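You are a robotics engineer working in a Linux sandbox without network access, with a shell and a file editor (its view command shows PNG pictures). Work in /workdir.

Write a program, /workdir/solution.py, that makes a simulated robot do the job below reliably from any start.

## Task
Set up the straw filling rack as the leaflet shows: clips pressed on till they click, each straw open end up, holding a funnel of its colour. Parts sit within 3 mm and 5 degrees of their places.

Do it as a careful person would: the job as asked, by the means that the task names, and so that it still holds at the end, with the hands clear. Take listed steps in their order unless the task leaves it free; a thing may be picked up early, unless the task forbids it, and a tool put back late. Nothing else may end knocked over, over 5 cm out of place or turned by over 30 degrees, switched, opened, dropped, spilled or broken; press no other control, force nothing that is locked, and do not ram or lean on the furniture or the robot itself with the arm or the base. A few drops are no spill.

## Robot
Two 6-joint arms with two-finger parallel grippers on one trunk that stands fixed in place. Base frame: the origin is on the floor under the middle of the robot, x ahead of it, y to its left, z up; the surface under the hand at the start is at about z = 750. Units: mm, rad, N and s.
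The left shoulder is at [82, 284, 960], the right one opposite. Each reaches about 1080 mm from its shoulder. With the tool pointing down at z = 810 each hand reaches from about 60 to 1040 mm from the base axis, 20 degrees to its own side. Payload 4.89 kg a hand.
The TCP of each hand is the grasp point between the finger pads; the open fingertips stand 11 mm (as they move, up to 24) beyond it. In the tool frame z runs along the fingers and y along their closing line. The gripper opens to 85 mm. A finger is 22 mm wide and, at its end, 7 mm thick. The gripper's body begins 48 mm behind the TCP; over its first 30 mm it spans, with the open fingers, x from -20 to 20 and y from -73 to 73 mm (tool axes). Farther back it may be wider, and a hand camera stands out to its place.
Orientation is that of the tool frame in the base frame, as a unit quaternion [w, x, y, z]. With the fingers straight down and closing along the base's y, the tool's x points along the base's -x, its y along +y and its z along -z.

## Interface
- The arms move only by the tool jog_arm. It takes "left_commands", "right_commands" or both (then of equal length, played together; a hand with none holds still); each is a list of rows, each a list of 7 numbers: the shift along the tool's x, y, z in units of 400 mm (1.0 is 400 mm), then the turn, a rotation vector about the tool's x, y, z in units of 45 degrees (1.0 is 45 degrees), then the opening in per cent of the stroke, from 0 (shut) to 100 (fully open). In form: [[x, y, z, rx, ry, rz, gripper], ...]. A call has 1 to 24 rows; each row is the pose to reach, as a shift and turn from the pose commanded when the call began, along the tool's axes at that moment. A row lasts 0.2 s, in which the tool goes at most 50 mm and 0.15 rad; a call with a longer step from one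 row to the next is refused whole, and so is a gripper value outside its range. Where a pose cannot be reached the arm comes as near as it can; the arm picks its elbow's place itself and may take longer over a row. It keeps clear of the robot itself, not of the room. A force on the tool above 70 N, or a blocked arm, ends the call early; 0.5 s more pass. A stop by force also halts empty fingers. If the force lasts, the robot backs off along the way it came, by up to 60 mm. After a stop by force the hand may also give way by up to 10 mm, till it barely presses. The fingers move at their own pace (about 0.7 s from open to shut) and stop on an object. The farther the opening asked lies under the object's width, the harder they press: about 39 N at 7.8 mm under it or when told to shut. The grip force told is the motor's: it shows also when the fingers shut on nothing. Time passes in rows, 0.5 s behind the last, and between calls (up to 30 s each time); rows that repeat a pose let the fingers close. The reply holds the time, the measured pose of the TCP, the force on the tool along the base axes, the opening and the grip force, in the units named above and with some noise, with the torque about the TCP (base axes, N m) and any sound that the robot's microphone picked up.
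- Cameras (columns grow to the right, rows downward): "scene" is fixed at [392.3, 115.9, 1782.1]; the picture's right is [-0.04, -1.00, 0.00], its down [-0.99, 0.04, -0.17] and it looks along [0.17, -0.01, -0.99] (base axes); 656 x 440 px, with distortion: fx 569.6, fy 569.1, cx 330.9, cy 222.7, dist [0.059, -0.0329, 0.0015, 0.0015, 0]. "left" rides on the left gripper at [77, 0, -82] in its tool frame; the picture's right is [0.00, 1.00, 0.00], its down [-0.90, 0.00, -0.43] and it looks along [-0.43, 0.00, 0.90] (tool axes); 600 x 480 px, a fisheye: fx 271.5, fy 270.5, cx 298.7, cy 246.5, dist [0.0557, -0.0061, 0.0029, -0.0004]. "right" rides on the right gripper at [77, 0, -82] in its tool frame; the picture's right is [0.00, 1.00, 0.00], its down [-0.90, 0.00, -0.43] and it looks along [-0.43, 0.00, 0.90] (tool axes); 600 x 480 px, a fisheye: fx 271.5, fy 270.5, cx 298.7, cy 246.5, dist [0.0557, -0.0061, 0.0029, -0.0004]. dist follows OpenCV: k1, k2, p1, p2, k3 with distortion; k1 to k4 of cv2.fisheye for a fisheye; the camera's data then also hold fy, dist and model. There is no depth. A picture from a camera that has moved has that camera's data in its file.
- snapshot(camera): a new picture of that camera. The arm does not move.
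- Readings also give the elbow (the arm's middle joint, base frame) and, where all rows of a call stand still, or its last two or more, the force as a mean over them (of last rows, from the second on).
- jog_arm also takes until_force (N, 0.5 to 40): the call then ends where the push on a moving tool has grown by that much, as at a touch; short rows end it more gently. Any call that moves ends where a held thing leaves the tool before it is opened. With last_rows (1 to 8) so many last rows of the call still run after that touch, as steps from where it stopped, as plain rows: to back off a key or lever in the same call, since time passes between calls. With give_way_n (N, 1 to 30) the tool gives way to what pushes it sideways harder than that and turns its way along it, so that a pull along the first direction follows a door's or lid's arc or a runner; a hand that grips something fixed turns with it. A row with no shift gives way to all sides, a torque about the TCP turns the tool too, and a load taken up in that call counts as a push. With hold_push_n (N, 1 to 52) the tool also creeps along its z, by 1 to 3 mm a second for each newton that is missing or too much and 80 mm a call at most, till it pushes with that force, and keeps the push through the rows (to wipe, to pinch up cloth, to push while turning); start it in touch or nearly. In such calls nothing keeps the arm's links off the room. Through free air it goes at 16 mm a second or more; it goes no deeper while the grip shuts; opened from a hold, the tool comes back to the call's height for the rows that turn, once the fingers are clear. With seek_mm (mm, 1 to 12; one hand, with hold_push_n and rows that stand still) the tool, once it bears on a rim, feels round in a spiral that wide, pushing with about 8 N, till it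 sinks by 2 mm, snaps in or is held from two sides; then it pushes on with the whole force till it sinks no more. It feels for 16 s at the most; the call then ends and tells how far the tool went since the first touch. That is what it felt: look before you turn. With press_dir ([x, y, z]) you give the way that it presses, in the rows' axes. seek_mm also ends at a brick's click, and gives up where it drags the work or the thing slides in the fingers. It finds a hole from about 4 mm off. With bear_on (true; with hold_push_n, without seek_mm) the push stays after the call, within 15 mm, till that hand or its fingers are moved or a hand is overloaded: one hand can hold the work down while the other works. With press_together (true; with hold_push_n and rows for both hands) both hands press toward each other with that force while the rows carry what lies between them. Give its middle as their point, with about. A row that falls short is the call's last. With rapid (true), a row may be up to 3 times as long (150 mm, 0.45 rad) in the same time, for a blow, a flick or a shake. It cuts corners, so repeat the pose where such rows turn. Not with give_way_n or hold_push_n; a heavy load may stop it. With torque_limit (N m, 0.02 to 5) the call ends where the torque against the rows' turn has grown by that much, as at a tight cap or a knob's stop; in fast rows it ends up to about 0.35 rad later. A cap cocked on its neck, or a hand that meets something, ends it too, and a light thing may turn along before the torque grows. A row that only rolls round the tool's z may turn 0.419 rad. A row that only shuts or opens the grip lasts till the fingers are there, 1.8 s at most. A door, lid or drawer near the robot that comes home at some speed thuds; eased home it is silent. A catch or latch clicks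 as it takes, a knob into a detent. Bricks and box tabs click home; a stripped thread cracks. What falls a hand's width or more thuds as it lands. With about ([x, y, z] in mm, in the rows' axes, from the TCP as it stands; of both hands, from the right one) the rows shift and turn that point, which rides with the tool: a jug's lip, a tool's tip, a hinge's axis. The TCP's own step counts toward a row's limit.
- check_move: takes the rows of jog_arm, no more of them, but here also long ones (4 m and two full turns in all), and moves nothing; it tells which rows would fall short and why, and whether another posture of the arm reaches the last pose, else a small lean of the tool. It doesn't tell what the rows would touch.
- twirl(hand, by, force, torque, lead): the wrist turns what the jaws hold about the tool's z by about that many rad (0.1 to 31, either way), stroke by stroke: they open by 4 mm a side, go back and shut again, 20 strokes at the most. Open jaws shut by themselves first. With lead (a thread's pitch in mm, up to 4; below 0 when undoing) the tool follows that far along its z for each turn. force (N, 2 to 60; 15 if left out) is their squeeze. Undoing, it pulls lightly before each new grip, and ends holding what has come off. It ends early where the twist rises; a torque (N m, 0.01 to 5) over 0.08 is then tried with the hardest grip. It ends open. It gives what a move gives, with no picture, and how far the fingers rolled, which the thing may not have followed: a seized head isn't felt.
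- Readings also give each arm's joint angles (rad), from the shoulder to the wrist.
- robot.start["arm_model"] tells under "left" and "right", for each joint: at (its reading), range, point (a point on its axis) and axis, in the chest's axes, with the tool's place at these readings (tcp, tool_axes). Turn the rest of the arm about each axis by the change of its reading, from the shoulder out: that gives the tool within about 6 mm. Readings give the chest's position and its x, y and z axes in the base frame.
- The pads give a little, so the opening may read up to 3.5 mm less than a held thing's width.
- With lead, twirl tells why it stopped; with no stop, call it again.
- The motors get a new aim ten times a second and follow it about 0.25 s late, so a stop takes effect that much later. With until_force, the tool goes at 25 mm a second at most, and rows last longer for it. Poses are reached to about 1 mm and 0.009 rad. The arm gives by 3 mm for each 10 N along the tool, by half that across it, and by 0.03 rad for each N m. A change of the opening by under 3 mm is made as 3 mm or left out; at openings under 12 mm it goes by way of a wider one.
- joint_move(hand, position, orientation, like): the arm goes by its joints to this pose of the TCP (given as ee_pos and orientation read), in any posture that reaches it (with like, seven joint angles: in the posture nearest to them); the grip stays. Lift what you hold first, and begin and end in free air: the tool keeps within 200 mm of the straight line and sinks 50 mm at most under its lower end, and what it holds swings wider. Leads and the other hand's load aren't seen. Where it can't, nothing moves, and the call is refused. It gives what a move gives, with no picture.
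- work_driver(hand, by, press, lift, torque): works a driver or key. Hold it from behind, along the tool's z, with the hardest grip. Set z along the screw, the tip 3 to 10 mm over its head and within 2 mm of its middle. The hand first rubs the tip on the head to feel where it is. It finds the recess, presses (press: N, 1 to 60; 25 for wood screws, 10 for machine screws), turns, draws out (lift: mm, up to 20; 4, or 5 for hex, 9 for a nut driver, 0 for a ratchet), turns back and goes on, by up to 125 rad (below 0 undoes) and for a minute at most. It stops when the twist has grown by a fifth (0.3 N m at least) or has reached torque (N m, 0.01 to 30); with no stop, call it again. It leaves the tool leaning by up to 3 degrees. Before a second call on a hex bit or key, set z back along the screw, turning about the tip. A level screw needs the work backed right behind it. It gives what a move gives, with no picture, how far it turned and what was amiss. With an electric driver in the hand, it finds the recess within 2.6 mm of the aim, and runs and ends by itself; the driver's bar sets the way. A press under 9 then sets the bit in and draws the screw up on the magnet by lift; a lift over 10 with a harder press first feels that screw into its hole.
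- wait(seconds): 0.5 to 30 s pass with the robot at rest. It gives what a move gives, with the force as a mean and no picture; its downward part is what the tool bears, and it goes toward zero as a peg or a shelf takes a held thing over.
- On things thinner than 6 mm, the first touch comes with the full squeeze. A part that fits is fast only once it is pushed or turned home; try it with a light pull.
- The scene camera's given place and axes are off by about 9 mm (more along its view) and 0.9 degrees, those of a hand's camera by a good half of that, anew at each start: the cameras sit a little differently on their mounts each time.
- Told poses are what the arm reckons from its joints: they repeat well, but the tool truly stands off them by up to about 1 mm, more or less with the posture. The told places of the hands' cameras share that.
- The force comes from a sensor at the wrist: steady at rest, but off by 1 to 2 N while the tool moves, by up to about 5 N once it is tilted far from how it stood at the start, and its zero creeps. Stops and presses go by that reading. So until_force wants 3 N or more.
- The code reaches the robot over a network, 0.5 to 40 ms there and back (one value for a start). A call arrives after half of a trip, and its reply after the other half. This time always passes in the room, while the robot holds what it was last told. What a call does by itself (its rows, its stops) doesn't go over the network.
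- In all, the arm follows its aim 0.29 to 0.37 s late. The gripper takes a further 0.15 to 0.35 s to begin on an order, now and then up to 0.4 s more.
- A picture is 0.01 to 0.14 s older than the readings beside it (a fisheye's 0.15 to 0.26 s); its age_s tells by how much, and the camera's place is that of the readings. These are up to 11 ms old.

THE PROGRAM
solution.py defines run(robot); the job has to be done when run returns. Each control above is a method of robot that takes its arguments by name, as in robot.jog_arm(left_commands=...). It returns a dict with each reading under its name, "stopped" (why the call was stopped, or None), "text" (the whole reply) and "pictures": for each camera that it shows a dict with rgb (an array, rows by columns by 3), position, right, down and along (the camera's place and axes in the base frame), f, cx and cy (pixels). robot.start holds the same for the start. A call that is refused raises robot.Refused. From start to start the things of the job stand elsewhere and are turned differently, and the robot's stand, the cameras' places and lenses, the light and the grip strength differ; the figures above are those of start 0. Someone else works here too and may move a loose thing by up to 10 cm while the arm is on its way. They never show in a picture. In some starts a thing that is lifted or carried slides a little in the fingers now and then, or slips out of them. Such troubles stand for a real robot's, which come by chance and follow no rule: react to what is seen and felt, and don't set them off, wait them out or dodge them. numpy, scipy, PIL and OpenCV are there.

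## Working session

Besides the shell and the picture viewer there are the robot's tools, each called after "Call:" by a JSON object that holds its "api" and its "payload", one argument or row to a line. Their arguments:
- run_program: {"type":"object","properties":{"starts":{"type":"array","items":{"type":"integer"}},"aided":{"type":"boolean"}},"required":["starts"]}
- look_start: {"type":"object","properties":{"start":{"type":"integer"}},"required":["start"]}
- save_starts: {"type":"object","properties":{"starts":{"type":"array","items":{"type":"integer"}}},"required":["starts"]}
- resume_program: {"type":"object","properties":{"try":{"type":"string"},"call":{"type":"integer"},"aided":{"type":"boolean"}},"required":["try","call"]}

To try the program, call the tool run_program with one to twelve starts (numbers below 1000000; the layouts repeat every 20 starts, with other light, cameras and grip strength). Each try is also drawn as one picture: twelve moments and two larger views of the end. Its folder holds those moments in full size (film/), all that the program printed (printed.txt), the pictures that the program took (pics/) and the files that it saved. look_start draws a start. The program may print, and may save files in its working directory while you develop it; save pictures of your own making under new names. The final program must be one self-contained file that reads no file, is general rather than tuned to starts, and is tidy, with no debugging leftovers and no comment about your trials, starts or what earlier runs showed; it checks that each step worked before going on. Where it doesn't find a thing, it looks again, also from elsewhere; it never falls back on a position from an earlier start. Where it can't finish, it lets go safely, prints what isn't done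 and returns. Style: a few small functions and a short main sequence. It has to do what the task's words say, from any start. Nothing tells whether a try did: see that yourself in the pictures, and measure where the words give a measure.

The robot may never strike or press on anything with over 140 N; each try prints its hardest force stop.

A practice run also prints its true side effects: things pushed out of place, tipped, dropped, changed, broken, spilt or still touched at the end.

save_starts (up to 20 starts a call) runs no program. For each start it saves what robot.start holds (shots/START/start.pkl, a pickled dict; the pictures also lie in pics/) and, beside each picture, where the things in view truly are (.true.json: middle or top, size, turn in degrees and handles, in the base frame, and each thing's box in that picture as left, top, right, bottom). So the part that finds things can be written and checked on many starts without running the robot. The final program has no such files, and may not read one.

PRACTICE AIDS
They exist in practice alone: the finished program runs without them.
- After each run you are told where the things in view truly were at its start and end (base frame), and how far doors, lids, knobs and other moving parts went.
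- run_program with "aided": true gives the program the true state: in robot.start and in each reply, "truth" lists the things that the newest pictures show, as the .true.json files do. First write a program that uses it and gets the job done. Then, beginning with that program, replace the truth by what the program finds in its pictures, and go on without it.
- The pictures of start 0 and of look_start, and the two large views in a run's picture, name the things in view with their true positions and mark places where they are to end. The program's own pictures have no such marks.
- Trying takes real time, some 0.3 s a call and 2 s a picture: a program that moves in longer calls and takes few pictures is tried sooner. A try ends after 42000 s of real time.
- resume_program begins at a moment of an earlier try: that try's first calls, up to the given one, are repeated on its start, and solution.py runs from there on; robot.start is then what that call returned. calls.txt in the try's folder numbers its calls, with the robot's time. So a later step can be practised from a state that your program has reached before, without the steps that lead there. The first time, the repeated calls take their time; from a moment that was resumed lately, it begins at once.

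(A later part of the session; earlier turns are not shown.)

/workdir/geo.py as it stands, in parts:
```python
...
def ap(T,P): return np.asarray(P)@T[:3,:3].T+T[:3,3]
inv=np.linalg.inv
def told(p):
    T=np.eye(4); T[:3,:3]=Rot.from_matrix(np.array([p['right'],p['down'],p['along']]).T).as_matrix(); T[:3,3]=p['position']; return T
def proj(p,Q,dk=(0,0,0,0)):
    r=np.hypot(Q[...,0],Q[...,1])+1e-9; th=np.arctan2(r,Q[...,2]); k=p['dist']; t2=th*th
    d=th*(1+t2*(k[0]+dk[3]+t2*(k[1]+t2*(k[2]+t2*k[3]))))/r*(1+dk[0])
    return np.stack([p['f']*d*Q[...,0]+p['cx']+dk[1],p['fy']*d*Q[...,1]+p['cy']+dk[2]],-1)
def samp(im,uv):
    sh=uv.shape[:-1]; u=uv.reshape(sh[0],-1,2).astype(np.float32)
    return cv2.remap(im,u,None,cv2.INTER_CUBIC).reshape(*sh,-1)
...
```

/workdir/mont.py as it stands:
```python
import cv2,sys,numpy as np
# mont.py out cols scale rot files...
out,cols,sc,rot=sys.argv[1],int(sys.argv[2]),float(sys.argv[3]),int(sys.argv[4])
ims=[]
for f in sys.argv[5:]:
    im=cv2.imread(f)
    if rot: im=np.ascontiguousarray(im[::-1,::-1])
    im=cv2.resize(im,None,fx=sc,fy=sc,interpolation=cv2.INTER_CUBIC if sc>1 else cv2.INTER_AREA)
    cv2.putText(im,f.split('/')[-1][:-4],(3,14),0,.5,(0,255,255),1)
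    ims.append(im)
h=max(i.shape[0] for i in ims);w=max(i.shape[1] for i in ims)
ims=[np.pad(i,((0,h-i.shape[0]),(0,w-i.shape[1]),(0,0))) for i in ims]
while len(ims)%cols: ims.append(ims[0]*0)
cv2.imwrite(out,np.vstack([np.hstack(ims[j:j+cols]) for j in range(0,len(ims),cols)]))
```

Call:
{"api": "run_program", "payload": {
  "starts": [0,1,2,3,5,8,10,11,12,15,17,18],
  "aided": true
}}

```text
start 0: the program ran to its end; ended at 58 s after 39 calls; force stops 0; side effects: none; picture: runs/009_start0/film.png
truly, at the start (base frame, mm): filling rack base middle [550.0, 127.0, 767.0], turned -88.0 degrees; well bar middle [644.0, 106.0, 773.0], turned -87.0 degrees; guide plate middle [735.0, 97.0, 768.0], turned -83.0 degrees; white upright middle [697.0, 368.0, 820.0], turned -127.0 degrees; white upright middle [667.0, 328.0, 820.0], turned -127.0 degrees; red straw middle [539.0, 357.0, 832.0], turned -90.0 degrees; red funnel middle [425.0, 122.0, 772.0], turned -91.0 degrees; red straw middle [494.0, 397.0, 832.0], turned -90.0 degrees; red funnel middle [668.0, -103.0, 772.0], turned -171.0 degrees; yellow straw middle [495.0, 317.0, 832.0], turned -90.0 degrees; yellow funnel middle [831.0, -201.0, 772.0], turned -17.0 degrees; yellow straw middle [538.0, 397.0, 832.0], turned -90.0 degrees; yellow funnel middle [739.0, -105.0, 772.0], turned -55.0 degrees; green straw middle [495.0, 357.0, 832.0], turned -90.0 degrees; green funnel middle [711.0, -170.0, 772.0], turned 50.0 degrees; green straw middle [539.0, 317.0, 832.0], turned -90.0 degrees
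truly, at the end (base frame, mm): filling rack base middle [550.0, 127.0, 767.0], turned -88.0 degrees; well bar middle [644.0, 106.0, 773.0], turned -87.0 degrees; guide plate middle [735.0, 97.0, 768.0], turned -83.0 degrees; white upright middle [697.0, 368.0, 820.0], turned -127.0 degrees; white upright middle [667.0, 328.0, 820.0], turned -127.0 degrees; red straw middle [539.0, 357.0, 832.0], turned -90.0 degrees; red funnel middle [425.0, 122.0, 772.0], turned -91.0 degrees; red straw middle [494.0, 397.0, 832.0], turned -90.0 degrees; red funnel middle [668.0, -103.0, 772.0], turned -171.0 degrees; yellow straw middle [495.0, 317.0, 832.0], turned -90.0 degrees; yellow funnel middle [831.0, -201.0, 772.0], turned -17.0 degrees; yellow straw middle [538.0, 397.0, 832.0], turned -90.0 degrees; yellow funnel middle [739.0, -105.0, 772.0], turned -55.0 degrees; green straw middle [495.0, 357.0, 832.0], turned -90.0 degrees; green funnel middle [711.0, -170.0, 772.0], turned 50.0 degrees; green straw middle [539.0, 317.0, 832.0], turned -90.0 degrees

start 1: the program ran to its end; ended at 57 s after 39 calls; force stops 0; side effects: none; picture: runs/009_start1/film.png
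truly, at the start (base frame, mm): filling rack base middle [596.0, 103.0, 767.0], turned 107.0 degrees; well bar middle [760.0, 128.0, 773.0], turned -88.0 degrees; guide plate middle [837.0, 130.0, 768.0], turned -88.0 degrees; white upright middle [801.0, 385.0, 820.0], turned -94.0 degrees; white upright middle [798.0, 335.0, 820.0], turned -94.0 degrees; red straw middle [592.0, 382.0, 832.0], turned -61.0 degrees; red funnel middle [853.0, -190.0, 772.0], turned 170.0 degrees; red straw middle [534.0, 396.0, 832.0], turned -61.0 degrees; red funnel middle [441.0, -92.0, 772.0], turned 141.0 degrees; yellow straw middle [573.0, 326.0, 832.0], turned -61.0 degrees; yellow funnel middle [533.0, -267.0, 772.0], turned -51.0 degrees; yellow straw middle [572.0, 417.0, 832.0], turned -61.0 degrees; yellow funnel middle [489.0, -180.0, 772.0], turned 89.0 degrees; green straw middle [553.0, 361.0, 832.0], turned -61.0 degrees; green funnel middle [846.0, -65.0, 772.0], turned -22.0 degrees; green straw middle [611.0, 347.0, 832.0], turned -61.0 degrees
truly, at the end (base frame, mm): filling rack base middle [596.0, 103.0, 767.0], turned 107.0 degrees; well bar middle [760.0, 128.0, 773.0], turned -88.0 degrees; guide plate middle [837.0, 130.0, 768.0], turned -88.0 degrees; white upright middle [801.0, 385.0, 820.0], turned -94.0 degrees; white upright middle [798.0, 335.0, 820.0], turned -94.0 degrees; red straw middle [592.0, 382.0, 832.0], turned -61.0 degrees; red funnel middle [853.0, -190.0, 772.0], turned 170.0 degrees; red straw middle [534.0, 396.0, 832.0], turned -61.0 degrees; red funnel middle [441.0, -92.0, 772.0], turned 141.0 degrees; yellow straw middle [573.0, 326.0, 832.0], turned -61.0 degrees; yellow funnel middle [533.0, -267.0, 772.0], turned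 -51.0 degrees; yellow straw middle [572.0, 417.0, 832.0], turned -61.0 degrees; yellow funnel middle [489.0, -180.0, 772.0], turned 89.0 degrees; green straw middle [553.0, 361.0, 832.0], turned -61.0 degrees; green funnel middle [846.0, -65.0, 772.0], turned -22.0 degrees; green straw middle [611.0, 347.0, 832.0], turned -61.0 degrees

start 2: the program ran to its end; ended at 61 s after 39 calls; force stops 0; side effects: none; picture: runs/009_start2/film.png
truly, at the start (base frame, mm): filling rack base middle [701.0, 96.0, 767.0], turned -91.0 degrees; well bar middle [801.0, 122.0, 773.0], turned -99.0 degrees; guide plate middle [878.0, 110.0, 768.0], turned -99.0 degrees; white upright middle [843.0, 376.0, 820.0], turned -108.0 degrees; white upright middle [828.0, 329.0, 820.0], turned -108.0 degrees; red straw middle [651.0, 359.0, 832.0], turned -72.0 degrees; red funnel middle [794.0, -103.0, 772.0], turned 84.0 degrees; red straw middle [597.0, 383.0, 832.0], turned -72.0 degrees; red funnel middle [591.0, -2.0, 772.0], turned 32.0 degrees; yellow straw middle [622.0, 307.0, 832.0], turned -72.0 degrees; yellow funnel middle [848.0, -174.0, 772.0], turned 47.0 degrees; yellow straw middle [639.0, 397.0, 832.0], turned -72.0 degrees; yellow funnel middle [889.0, -300.0, 772.0], turned 143.0 degrees; green straw middle [609.0, 345.0, 832.0], turned -72.0 degrees; green funnel middle [490.0, -69.0, 772.0], turned 36.0 degrees; green straw middle [664.0, 321.0, 832.0], turned -72.0 degrees
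truly, at the end (base frame, mm): filling rack base middle [701.0, 96.0, 767.0], turned -91.0 degrees; well bar middle [801.0, 122.0, 773.0], turned -99.0 degrees; guide plate middle [878.0, 110.0, 768.0], turned -99.0 degrees; white upright middle [843.0, 376.0, 820.0], turned -108.0 degrees; white upright middle [828.0, 329.0, 820.0], turned -108.0 degrees; red straw middle [651.0, 359.0, 832.0], turned -72.0 degrees; red funnel middle [794.0, -103.0, 772.0], turned 84.0 degrees; red straw middle [597.0, 383.0, 832.0], turned -72.0 degrees; red funnel middle [591.0, -2.0, 772.0], turned 32.0 degrees; yellow straw middle [622.0, 307.0, 832.0], turned -72.0 degrees; yellow funnel middle [848.0, -174.0, 772.0], turned 47.0 degrees; yellow straw middle [639.0, 397.0, 832.0], turned -72.0 degrees; yellow funnel middle [889.0, -300.0, 772.0], turned 143.0 degrees; green straw middle [609.0, 345.0, 832.0], turned -72.0 degrees; green funnel middle [490.0, -69.0, 772.0], turned 36.0 degrees; green straw middle [664.0, 321.0, 832.0], turned -72.0 degrees

start 3: the program ran to its end; ended at 56 s after 39 calls; force stops 0; side effects: none; picture: runs/009_start3/film.png
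truly, at the start (base frame, mm): filling rack base middle [616.0, -29.0, 767.0], turned -91.0 degrees; well bar middle [715.0, -17.0, 773.0], turned -88.0 degrees; guide plate middle [793.0, -15.0, 768.0], turned -88.0 degrees; white upright middle [772.0, 275.0, 820.0], turned -115.0 degrees; white upright middle [751.0, 230.0, 820.0], turned -115.0 degrees; red straw middle [624.0, 236.0, 832.0], turned -56.0 degrees; red funnel middle [753.0, -282.0, 772.0], turned 37.0 degrees; red straw middle [566.0, 244.0, 832.0], turned -56.0 degrees; red funnel middle [737.0, -413.0, 772.0], turned -134.0 degrees; yellow straw middle [611.0, 178.0, 832.0], turned -56.0 degrees; yellow funnel middle [773.0, -209.0, 772.0], turned 73.0 degrees; yellow straw middle [602.0, 269.0, 832.0], turned -56.0 degrees; yellow funnel middle [686.0, -312.0, 772.0], turned -157.0 degrees; green straw middle [588.0, 211.0, 832.0], turned -56.0 degrees; green funnel middle [500.0, -251.0, 772.0], turned 138.0 degrees; green straw middle [647.0, 203.0, 832.0], turned -56.0 degrees
truly, at the end (base frame, mm): filling rack base middle [616.0, -29.0, 767.0], turned -91.0 degrees; well bar middle [715.0, -17.0, 773.0], turned -88.0 degrees; guide plate middle [793.0, -15.0, 768.0], turned -88.0 degrees; white upright middle [772.0, 275.0, 820.0], turned -115.0 degrees; white upright middle [751.0, 230.0, 820.0], turned -115.0 degrees; red straw middle [624.0, 236.0, 832.0], turned -56.0 degrees; red funnel middle [753.0, -282.0, 772.0], turned 37.0 degrees; red straw middle [566.0, 244.0, 832.0], turned -56.0 degrees; red funnel middle [737.0, -413.0, 772.0], turned -134.0 degrees; yellow straw middle [611.0, 178.0, 832.0], turned -56.0 degrees; yellow funnel middle [773.0, -209.0, 772.0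], turned 73.0 degrees; yellow straw middle [602.0, 269.0, 832.0], turned -56.0 degrees; yellow funnel middle [686.0, -312.0, 772.0], turned -157.0 degrees; green straw middle [588.0, 211.0, 832.0], turned -56.0 degrees; green funnel middle [500.0, -251.0, 772.0], turned 138.0 degrees; green straw middle [647.0, 203.0, 832.0], turned -56.0 degrees

start 5: the program ran to its end; ended at 57 s after 39 calls; force stops 0; side effects: none; picture: runs/009_start5/film.png
truly, at the start (base frame, mm): filling rack base middle [638.0, 30.0, 767.0], turned -92.0 degrees; well bar middle [537.0, 28.0, 759.0], turned -99.0 degrees; guide plate middle [822.0, 30.0, 768.0], turned -93.0 degrees; white upright middle [809.0, 301.0, 820.0], turned -81.0 degrees; white upright middle [816.0, 252.0, 820.0], turned -81.0 degrees; red straw middle [648.0, 326.0, 832.0], turned -115.0 degrees; red funnel middle [505.0, -199.0, 772.0], turned 120.0 degrees; red straw middle [625.0, 381.0, 832.0], turned -115.0 degrees; red funnel middle [740.0, -110.0, 772.0], turned -51.0 degrees; yellow straw middle [591.0, 308.0, 832.0], turned -115.0 degrees; yellow funnel middle [518.0, -142.0, 772.0], turned 92.0 degrees; yellow straw middle [665.0, 362.0, 832.0], turned -115.0 degrees; yellow funnel middle [824.0, -210.0, 772.0], turned 31.0 degrees; green straw middle [608.0, 344.0, 832.0], turned -115.0 degrees; green funnel middle [835.0, -314.0, 772.0], turned -105.0 degrees; green straw middle [631.0, 289.0, 832.0], turned -115.0 degrees
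truly, at the end (base frame, mm): filling rack base middle [638.0, 30.0, 767.0], turned -92.0 degrees; well bar middle [537.0, 28.0, 759.0], turned -99.0 degrees; guide plate middle [822.0, 30.0, 768.0], turned -93.0 degrees; white upright middle [809.0, 301.0, 820.0], turned -81.0 degrees; white upright middle [816.0, 252.0, 820.0], turned -81.0 degrees; red straw middle [648.0, 326.0, 832.0], turned -115.0 degrees; red funnel middle [505.0, -199.0, 772.0], turned 120.0 degrees; red straw middle [625.0, 381.0, 832.0], turned -115.0 degrees; red funnel middle [740.0, -110.0, 772.0], turned -51.0 degrees; yellow straw middle [591.0, 308.0, 832.0], turned -115.0 degrees; yellow funnel middle [518.0, -142.0, 772.0], turned 92.0 degrees; yellow straw middle [665.0, 362.0, 832.0], turned -115.0 degrees; yellow funnel middle [824.0, -210.0, 772.0], turned 31.0 degrees; green straw middle [608.0, 344.0, 832.0], turned -115.0 degrees; green funnel middle [835.0, -314.0, 772.0], turned -105.0 degrees; green straw middle [631.0, 289.0, 832.0], turned -115.0 degrees

start 8: the program ran to its end; ended at 60 s after 39 calls; force stops 0; side effects: none; picture: runs/009_start8/film.png
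truly, at the start (base frame, mm): filling rack base middle [496.0, 267.0, 767.0], turned -171.0 degrees; well bar middle [717.0, 199.0, 773.0], turned -89.0 degrees; guide plate middle [795.0, 200.0, 768.0], turned -89.0 degrees; white upright middle [703.0, 492.0, 820.0], turned -87.0 degrees; white upright middle [706.0, 442.0, 820.0], turned -87.0 degrees; red straw middle [570.0, 425.0, 832.0], turned -119.0 degrees; red funnel middle [605.0, -1.0, 761.0], turned 53.0 degrees; red straw middle [551.0, 481.0, 832.0], turned -119.0 degrees; red funnel middle [778.0, -173.0, 772.0], turned -38.0 degrees; yellow straw middle [513.0, 411.0, 832.0], turned -119.0 degrees; yellow funnel middle [675.0, -28.0, 772.0], turned -121.0 degrees; yellow straw middle [590.0, 460.0, 832.0], turned -119.0 degrees; yellow funnel middle [397.0, -161.0, 772.0], turned 5.0 degrees; green straw middle [532.0, 446.0, 832.0], turned -119.0 degrees; green funnel middle [799.0, -12.0, 772.0], turned -19.0 degrees; green straw middle [551.0, 390.0, 832.0], turned -119.0 degrees
truly, at the end (base frame, mm): filling rack base middle [496.0, 267.0, 767.0], turned -171.0 degrees; well bar middle [717.0, 199.0, 773.0], turned -89.0 degrees; guide plate middle [795.0, 200.0, 768.0], turned -89.0 degrees; white upright middle [703.0, 492.0, 820.0], turned -87.0 degrees; white upright middle [706.0, 442.0, 820.0], turned -87.0 degrees; red straw middle [570.0, 425.0, 832.0], turned -119.0 degrees; red funnel middle [605.0, -1.0, 761.0], turned 53.0 degrees; red straw middle [551.0, 481.0, 832.0], turned -119.0 degrees; red funnel middle [778.0, -173.0, 772.0], turned -38.0 degrees; yellow straw middle [513.0, 411.0, 832.0], turned -119.0 degrees; yellow funnel middle [675.0, -28.0, 772.0], turned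 -121.0 degrees; yellow straw middle [590.0, 460.0, 832.0], turned -119.0 degrees; yellow funnel middle [397.0, -161.0, 772.0], turned 5.0 degrees; green straw middle [532.0, 446.0, 832.0], turned -119.0 degrees; green funnel middle [799.0, -12.0, 772.0], turned -19.0 degrees; green straw middle [551.0, 390.0, 832.0], turned -119.0 degrees

start 10: the program ran to its end; ended at 53 s after 39 calls; force stops 0; side effects: none; picture: runs/009_start10/film.png
truly, at the start (base frame, mm): filling rack base middle [431.0, 139.0, 767.0], turned 171.0 degrees; well bar middle [442.0, -55.0, 759.0], turned 123.0 degrees; guide plate middle [712.0, 34.0, 768.0], turned -93.0 degrees; white upright middle [669.0, 305.0, 820.0], turned -100.0 degrees; white upright middle [660.0, 255.0, 820.0], turned -100.0 degrees; red straw middle [479.0, 306.0, 832.0], turned -57.0 degrees; red funnel middle [635.0, -116.0, 772.0], turned -148.0 degrees; red straw middle [420.0, 316.0, 832.0], turned -57.0 degrees; red funnel middle [438.0, -383.0, 772.0], turned 132.0 degrees; yellow straw middle [463.0, 249.0, 832.0], turned -57.0 degrees; yellow funnel middle [540.0, -366.0, 772.0], turned 33.0 degrees; yellow straw middle [457.0, 340.0, 832.0], turned -57.0 degrees; yellow funnel middle [489.0, -210.0, 761.0], turned 64.0 degrees; green straw middle [442.0, 283.0, 832.0], turned -57.0 degrees; green funnel middle [693.0, -151.0, 772.0], turned -99.0 degrees; green straw middle [500.0, 273.0, 832.0], turned -57.0 degrees
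truly, at the end (base frame, mm): filling rack base middle [431.0, 139.0, 767.0], turned 171.0 degrees; well bar middle [442.0, -55.0, 759.0], turned 123.0 degrees; guide plate middle [712.0, 34.0, 768.0], turned -93.0 degrees; white upright middle [669.0, 305.0, 820.0], turned -100.0 degrees; white upright middle [660.0, 255.0, 820.0], turned -100.0 degrees; red straw middle [479.0, 306.0, 832.0], turned -57.0 degrees; red funnel middle [635.0, -116.0, 772.0], turned -148.0 degrees; red straw middle [420.0, 316.0, 832.0], turned -57.0 degrees; red funnel middle [438.0, -383.0, 772.0], turned 132.0 degrees; yellow straw middle [463.0, 249.0, 832.0], turned -57.0 degrees; yellow funnel middle [540.0, -366.0, 772.0], turned 33.0 degrees; yellow straw middle [457.0, 340.0, 832.0], turned -57.0 degrees; yellow funnel middle [489.0, -210.0, 761.0], turned 64.0 degrees; green straw middle [442.0, 283.0, 832.0], turned -57.0 degrees; green funnel middle [693.0, -151.0, 772.0], turned -99.0 degrees; green straw middle [500.0, 273.0, 832.0], turned -57.0 degrees

start 11: the program ran to its end; ended at 54 s after 39 calls; force stops 0; side effects: none; picture: runs/009_start11/film.png
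truly, at the start (base frame, mm): filling rack base middle [649.0, 75.0, 767.0], turned -172.0 degrees; well bar middle [838.0, 7.0, 773.0], turned -91.0 degrees; guide plate middle [931.0, 20.0, 768.0], turned -90.0 degrees; white upright middle [899.0, 270.0, 820.0], turned -103.0 degrees; white upright middle [888.0, 221.0, 820.0], turned -103.0 degrees; red straw middle [751.0, 277.0, 832.0], turned -66.0 degrees; red funnel middle [869.0, -173.0, 772.0], turned 167.0 degrees; red straw middle [695.0, 295.0, 832.0], turned -66.0 degrees; red funnel middle [598.0, -86.0, 772.0], turned 82.0 degrees; yellow straw middle [727.0, 222.0, 832.0], turned -66.0 degrees; yellow funnel middle [944.0, -181.0, 772.0], turned -112.0 degrees; yellow straw middle [735.0, 313.0, 832.0], turned -66.0 degrees; yellow funnel middle [920.0, -377.0, 772.0], turned 35.0 degrees; green straw middle [711.0, 259.0, 832.0], turned -66.0 degrees; green funnel middle [974.0, -254.0, 772.0], turned -144.0 degrees; green straw middle [768.0, 240.0, 832.0], turned -66.0 degrees
truly, at the end (base frame, mm): filling rack base middle [649.0, 75.0, 767.0], turned -172.0 degrees; well bar middle [838.0, 7.0, 773.0], turned -91.0 degrees; guide plate middle [931.0, 20.0, 768.0], turned -90.0 degrees; white upright middle [899.0, 270.0, 820.0], turned -103.0 degrees; white upright middle [888.0, 221.0, 820.0], turned -103.0 degrees; red straw middle [751.0, 277.0, 832.0], turned -66.0 degrees; red funnel middle [869.0, -173.0, 772.0], turned 167.0 degrees; red straw middle [695.0, 295.0, 832.0], turned -66.0 degrees; red funnel middle [598.0, -86.0, 772.0], turned 82.0 degrees; yellow straw middle [727.0, 222.0, 832.0], turned -66.0 degrees; yellow funnel middle [944.0, -181.0, 772.0], turned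 -112.0 degrees; yellow straw middle [735.0, 313.0, 832.0], turned -66.0 degrees; yellow funnel middle [920.0, -377.0, 772.0], turned 35.0 degrees; green straw middle [711.0, 259.0, 832.0], turned -66.0 degrees; green funnel middle [974.0, -254.0, 772.0], turned -144.0 degrees; green straw middle [768.0, 240.0, 832.0], turned -66.0 degrees

start 12: the program ran to its end; ended at 56 s after 39 calls; force stops 0; side effects: none; picture: runs/009_start12/film.png
truly, at the start (base frame, mm): filling rack base middle [557.0, 99.0, 767.0], turned -95.0 degrees; well bar middle [681.0, 38.0, 772.0], turned -83.0 degrees; guide plate middle [740.0, 100.0, 768.0], turned -88.0 degrees; white upright middle [715.0, 381.0, 820.0], turned -120.0 degrees; white upright middle [690.0, 338.0, 820.0], turned -120.0 degrees; red straw middle [479.0, 354.0, 832.0], turned -119.0 degrees; red funnel middle [520.0, -266.0, 772.0], turned 142.0 degrees; red straw middle [460.0, 410.0, 832.0], turned -119.0 degrees; red funnel middle [435.0, 221.0, 772.0], turned -4.0 degrees; yellow straw middle [422.0, 340.0, 832.0], turned -119.0 degrees; yellow funnel middle [390.0, -21.0, 772.0], turned -68.0 degrees; yellow straw middle [499.0, 389.0, 832.0], turned -119.0 degrees; yellow funnel middle [763.0, -140.0, 772.0], turned -51.0 degrees; green straw middle [441.0, 375.0, 832.0], turned -119.0 degrees; green funnel middle [685.0, -232.0, 772.0], turned -163.0 degrees; green straw middle [460.0, 319.0, 832.0], turned -119.0 degrees
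truly, at the end (base frame, mm): filling rack base middle [557.0, 99.0, 767.0], turned -95.0 degrees; well bar middle [681.0, 38.0, 772.0], turned -83.0 degrees; guide plate middle [740.0, 100.0, 768.0], turned -88.0 degrees; white upright middle [715.0, 381.0, 820.0], turned -120.0 degrees; white upright middle [690.0, 338.0, 820.0], turned -120.0 degrees; red straw middle [479.0, 354.0, 832.0], turned -119.0 degrees; red funnel middle [520.0, -266.0, 772.0], turned 142.0 degrees; red straw middle [460.0, 410.0, 832.0], turned -119.0 degrees; red funnel middle [435.0, 221.0, 772.0], turned -4.0 degrees; yellow straw middle [422.0, 340.0, 832.0], turned -119.0 degrees; yellow funnel middle [390.0, -21.0, 772.0], turned -68.0 degrees; yellow straw middle [499.0, 389.0, 832.0], turned -119.0 degrees; yellow funnel middle [763.0, -140.0, 772.0], turned -51.0 degrees; green straw middle [441.0, 375.0, 832.0], turned -119.0 degrees; green funnel middle [685.0, -232.0, 772.0], turned -163.0 degrees; green straw middle [460.0, 319.0, 832.0], turned -119.0 degrees

start 15: the program ran to its end; ended at 55 s after 39 calls; force stops 0; side effects: none; picture: runs/009_start15/film.png
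truly, at the start (base frame, mm): filling rack base middle [645.0, 138.0, 767.0], turned -86.0 degrees; well bar middle [729.0, 172.0, 759.0], turned -93.0 degrees; guide plate middle [850.0, 129.0, 768.0], turned -92.0 degrees; white upright middle [828.0, 435.0, 820.0], turned -66.0 degrees; white upright middle [849.0, 389.0, 820.0], turned -66.0 degrees; red straw middle [682.0, 385.0, 832.0], turned -73.0 degrees; red funnel middle [552.0, -161.0, 772.0], turned -178.0 degrees; red straw middle [628.0, 410.0, 832.0], turned -73.0 degrees; red funnel middle [850.0, -152.0, 772.0], turned 33.0 degrees; yellow straw middle [651.0, 334.0, 832.0], turned -73.0 degrees; yellow funnel middle [540.0, -14.0, 772.0], turned -149.0 degrees; yellow straw middle [670.0, 423.0, 832.0], turned -73.0 degrees; yellow funnel middle [942.0, -264.0, 772.0], turned -45.0 degrees; green straw middle [640.0, 372.0, 832.0], turned -73.0 degrees; green funnel middle [693.0, -142.0, 761.0], turned 147.0 degrees; green straw middle [693.0, 346.0, 832.0], turned -73.0 degrees
truly, at the end (base frame, mm): filling rack base middle [645.0, 138.0, 767.0], turned -86.0 degrees; well bar middle [729.0, 172.0, 759.0], turned -93.0 degrees; guide plate middle [850.0, 129.0, 768.0], turned -92.0 degrees; white upright middle [828.0, 435.0, 820.0], turned -66.0 degrees; white upright middle [849.0, 389.0, 820.0], turned -66.0 degrees; red straw middle [682.0, 385.0, 832.0], turned -73.0 degrees; red funnel middle [552.0, -161.0, 772.0], turned -178.0 degrees; red straw middle [628.0, 410.0, 832.0], turned -73.0 degrees; red funnel middle [850.0, -152.0, 772.0], turned 33.0 degrees; yellow straw middle [651.0, 334.0, 832.0], turned -73.0 degrees; yellow funnel middle [540.0, -14.0, 772.0], turned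 -149.0 degrees; yellow straw middle [670.0, 423.0, 832.0], turned -73.0 degrees; yellow funnel middle [942.0, -264.0, 772.0], turned -45.0 degrees; green straw middle [640.0, 372.0, 832.0], turned -73.0 degrees; green funnel middle [693.0, -142.0, 761.0], turned 147.0 degrees; green straw middle [693.0, 346.0, 832.0], turned -73.0 degrees

start 17: the program ran to its end; ended at 53 s after 39 calls; force stops 0; side effects: none; picture: runs/009_start17/film.png
truly, at the start (base frame, mm): filling rack base middle [604.0, 15.0, 767.0], turned -41.0 degrees; well bar middle [830.0, 13.0, 773.0], turned -81.0 degrees; guide plate middle [892.0, 67.0, 768.0], turned -71.0 degrees; white upright middle [907.0, 319.0, 820.0], turned -109.0 degrees; white upright middle [890.0, 272.0, 820.0], turned -109.0 degrees; red straw middle [720.0, 314.0, 832.0], turned -86.0 degrees; red funnel middle [645.0, -167.0, 772.0], turned 17.0 degrees; red straw middle [673.0, 350.0, 832.0], turned -86.0 degrees; red funnel middle [894.0, -360.0, 772.0], turned -140.0 degrees; yellow straw middle [679.0, 270.0, 832.0], turned -86.0 degrees; yellow funnel middle [905.0, -225.0, 772.0], turned 103.0 degrees; yellow straw middle [717.0, 353.0, 832.0], turned -86.0 degrees; yellow funnel middle [802.0, -358.0, 772.0], turned -146.0 degrees; green straw middle [676.0, 310.0, 832.0], turned -86.0 degrees; green funnel middle [891.0, -148.0, 772.0], turned 91.0 degrees; green straw middle [723.0, 274.0, 832.0], turned -86.0 degrees
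truly, at the end (base frame, mm): filling rack base middle [604.0, 15.0, 767.0], turned -41.0 degrees; well bar middle [830.0, 13.0, 773.0], turned -81.0 degrees; guide plate middle [892.0, 67.0, 768.0], turned -71.0 degrees; white upright middle [907.0, 319.0, 820.0], turned -109.0 degrees; white upright middle [890.0, 272.0, 820.0], turned -109.0 degrees; red straw middle [720.0, 314.0, 832.0], turned -86.0 degrees; red funnel middle [645.0, -167.0, 772.0], turned 17.0 degrees; red straw middle [673.0, 350.0, 832.0], turned -86.0 degrees; red funnel middle [894.0, -360.0, 772.0], turned -140.0 degrees; yellow straw middle [679.0, 270.0, 832.0], turned -86.0 degrees; yellow funnel middle [905.0, -225.0, 772.0], turned 103.0 degrees; yellow straw middle [717.0, 353.0, 832.0], turned -86.0 degrees; yellow funnel middle [802.0, -358.0, 772.0], turned -146.0 degrees; green straw middle [676.0, 310.0, 832.0], turned -86.0 degrees; green funnel middle [891.0, -148.0, 772.0], turned 91.0 degrees; green straw middle [723.0, 274.0, 832.0], turned -86.0 degrees

start 18: the program ran to its end; ended at 59 s after 39 calls; force stops 0; side effects: none; picture: runs/009_start18/film.png
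truly, at the start (base frame, mm): filling rack base middle [625.0, -3.0, 767.0], turned -91.0 degrees; well bar middle [778.0, -32.0, 773.0], turned -91.0 degrees; guide plate middle [834.0, 48.0, 768.0], turned -89.0 degrees; white upright middle [780.0, 295.0, 820.0], turned -75.0 degrees; white upright middle [792.0, 247.0, 820.0], turned -75.0 degrees; red straw middle [538.0, 299.0, 832.0], turned -118.0 degrees; red funnel middle [564.0, -264.0, 772.0], turned -169.0 degrees; red straw middle [518.0, 355.0, 832.0], turned -118.0 degrees; red funnel middle [517.0, -134.0, 772.0], turned 108.0 degrees; yellow straw middle [480.0, 285.0, 832.0], turned -118.0 degrees; yellow funnel middle [802.0, -234.0, 772.0], turned -2.0 degrees; yellow straw middle [557.0, 335.0, 832.0], turned -118.0 degrees; yellow funnel middle [624.0, -414.0, 772.0], turned -92.0 degrees; green straw middle [499.0, 320.0, 832.0], turned -118.0 degrees; green funnel middle [741.0, -190.0, 772.0], turned 104.0 degrees; green straw middle [519.0, 264.0, 832.0], turned -118.0 degrees
truly, at the end (base frame, mm): filling rack base middle [625.0, -3.0, 767.0], turned -91.0 degrees; well bar middle [778.0, -32.0, 773.0], turned -91.0 degrees; guide plate middle [834.0, 48.0, 768.0], turned -89.0 degrees; white upright middle [780.0, 295.0, 820.0], turned -75.0 degrees; white upright middle [792.0, 247.0, 820.0], turned -75.0 degrees; red straw middle [538.0, 299.0, 832.0], turned -118.0 degrees; red funnel middle [564.0, -264.0, 772.0], turned -169.0 degrees; red straw middle [518.0, 355.0, 832.0], turned -118.0 degrees; red funnel middle [517.0, -134.0, 772.0], turned 108.0 degrees; yellow straw middle [480.0, 285.0, 832.0], turned -118.0 degrees; yellow funnel middle [802.0, -234.0, 772.0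], turned -2.0 degrees; yellow straw middle [557.0, 335.0, 832.0], turned -118.0 degrees; yellow funnel middle [624.0, -414.0, 772.0], turned -92.0 degrees; green straw middle [499.0, 320.0, 832.0], turned -118.0 degrees; green funnel middle [741.0, -190.0, 772.0], turned 104.0 degrees; green straw middle [519.0, 264.0, 832.0], turned -118.0 degrees
```

```bash
cd /workdir; cat > t6.py <<'E'
from geo import *
ims=[]
for i,side in ((0,'left'),(1,'right'),(2,'left'),(3,'right'),(10,'left'),(11,'right'),(12,'left'),(18,'left')):
    D=[d for d in pickle.load(open(f'runs/009_start{i}/survey.pkl','rb'))['D'] if d['side']==side]
    acc=np.zeros((400,400,3)); cnt=np.zeros((400,400)); W=[]
    for d in D:
        p=d['pic']; im=cv2.GaussianBlur(p['rgb'].astype(np.float32),(0,0),.8)
        X,Y=np.meshgrid(np.arange(400,960,8),np.arange(-420,580,8)); Q=ap(inv(told(p)),np.stack([X,Y,X*0+750],-1))
        uv=proj(p,Q); c=samp(im,uv); ok=(uv[...,1]<290)&(uv[...,1]>5)&(np.hypot(*(uv-[300,246]).T).T<280)&(c[...,0]>c[...,2]*1.15)
        w=np.median(c[ok],0); W.append(w)
        L=np.log((im+4)/(w+4)); m=im.max(2)>25
        u=np.clip(((L[...,0]-L[...,1])[m]*150+170).astype(int),0,399); v=np.clip((220-(L[...,2]-L[...,1])[m]*150).astype(int),0,399)
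        np.add.at(acc,(v,u),im[m]); np.add.at(cnt,(v,u),1)
    W=np.array(W); print(i,side,W.mean(0),W[:,1].round(),np.log(W[:,[0,2]]/W[:,1:2]).std(0)*100)
    o=np.where(cnt[...,None]>3,acc/(cnt[...,None]+1e-9)*1.2,255).clip(0,255).astype(np.uint8)[...,::-1].copy()
    for lv in (300,3000):
        cs,_=cv2.findContours((ndi.gaussian_filter(cnt,1)>lv).astype(np.uint8),cv2.RETR_LIST,1); cv2.drawContours(o,cs,-1,(255,0,255),1)
    for a in np.arange(-1,1.6,.5):
        for b in np.arange(-1,1.6,.5): cv2.circle(o,(int(170+a*150),int(220-b*150)),2,(0,0,0),-1)
    ims.append(o)
cv2.imwrite('v/a.png',np.vstack([np.hstack(ims[:4]),np.hstack(ims[4:])]))
E
python3 t6.py; python3 mont.py v/b.png 6 .5 1 $(ls runs/009_start11/pics/*.png | tail -18)
```

```text
0 left [146.48 119.54  82.63] [122. 117. 109. 115. 124. 115. 115. 142. 116.] [1.03 1.73]
1 right [173.18 146.97  99.98] [156. 132. 146. 151. 158. 146. 147. 148. 139.] [0.44 0.85]
2 left [123.18 100.15  64.45] [116.  93.  95.  98.  97.  95.  97. 105. 105.] [0.52 1.17]
3 right [149.24 117.64  77.33] [109. 105. 128. 121. 126. 120. 120. 113. 117.] [0.81 1.37]
10 left [149.61 124.38  88.76] [130. 122. 117. 124. 121. 123. 126. 139. 118.] [0.6  1.15]
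11 right [161.09 133.9   89.39] [144. 126. 144. 139. 150. 139. 126. 125. 114.] [0.62 1.29]
12 left [186.96 154.06 107.09] [164. 153. 128. 161. 158. 150. 148. 171. 154.] [0.57 1.  ]
18 left [149.44 129.95  92.25] [142. 102. 125. 128. 127. 126. 139. 149. 131.] [0.42 0.93]
```

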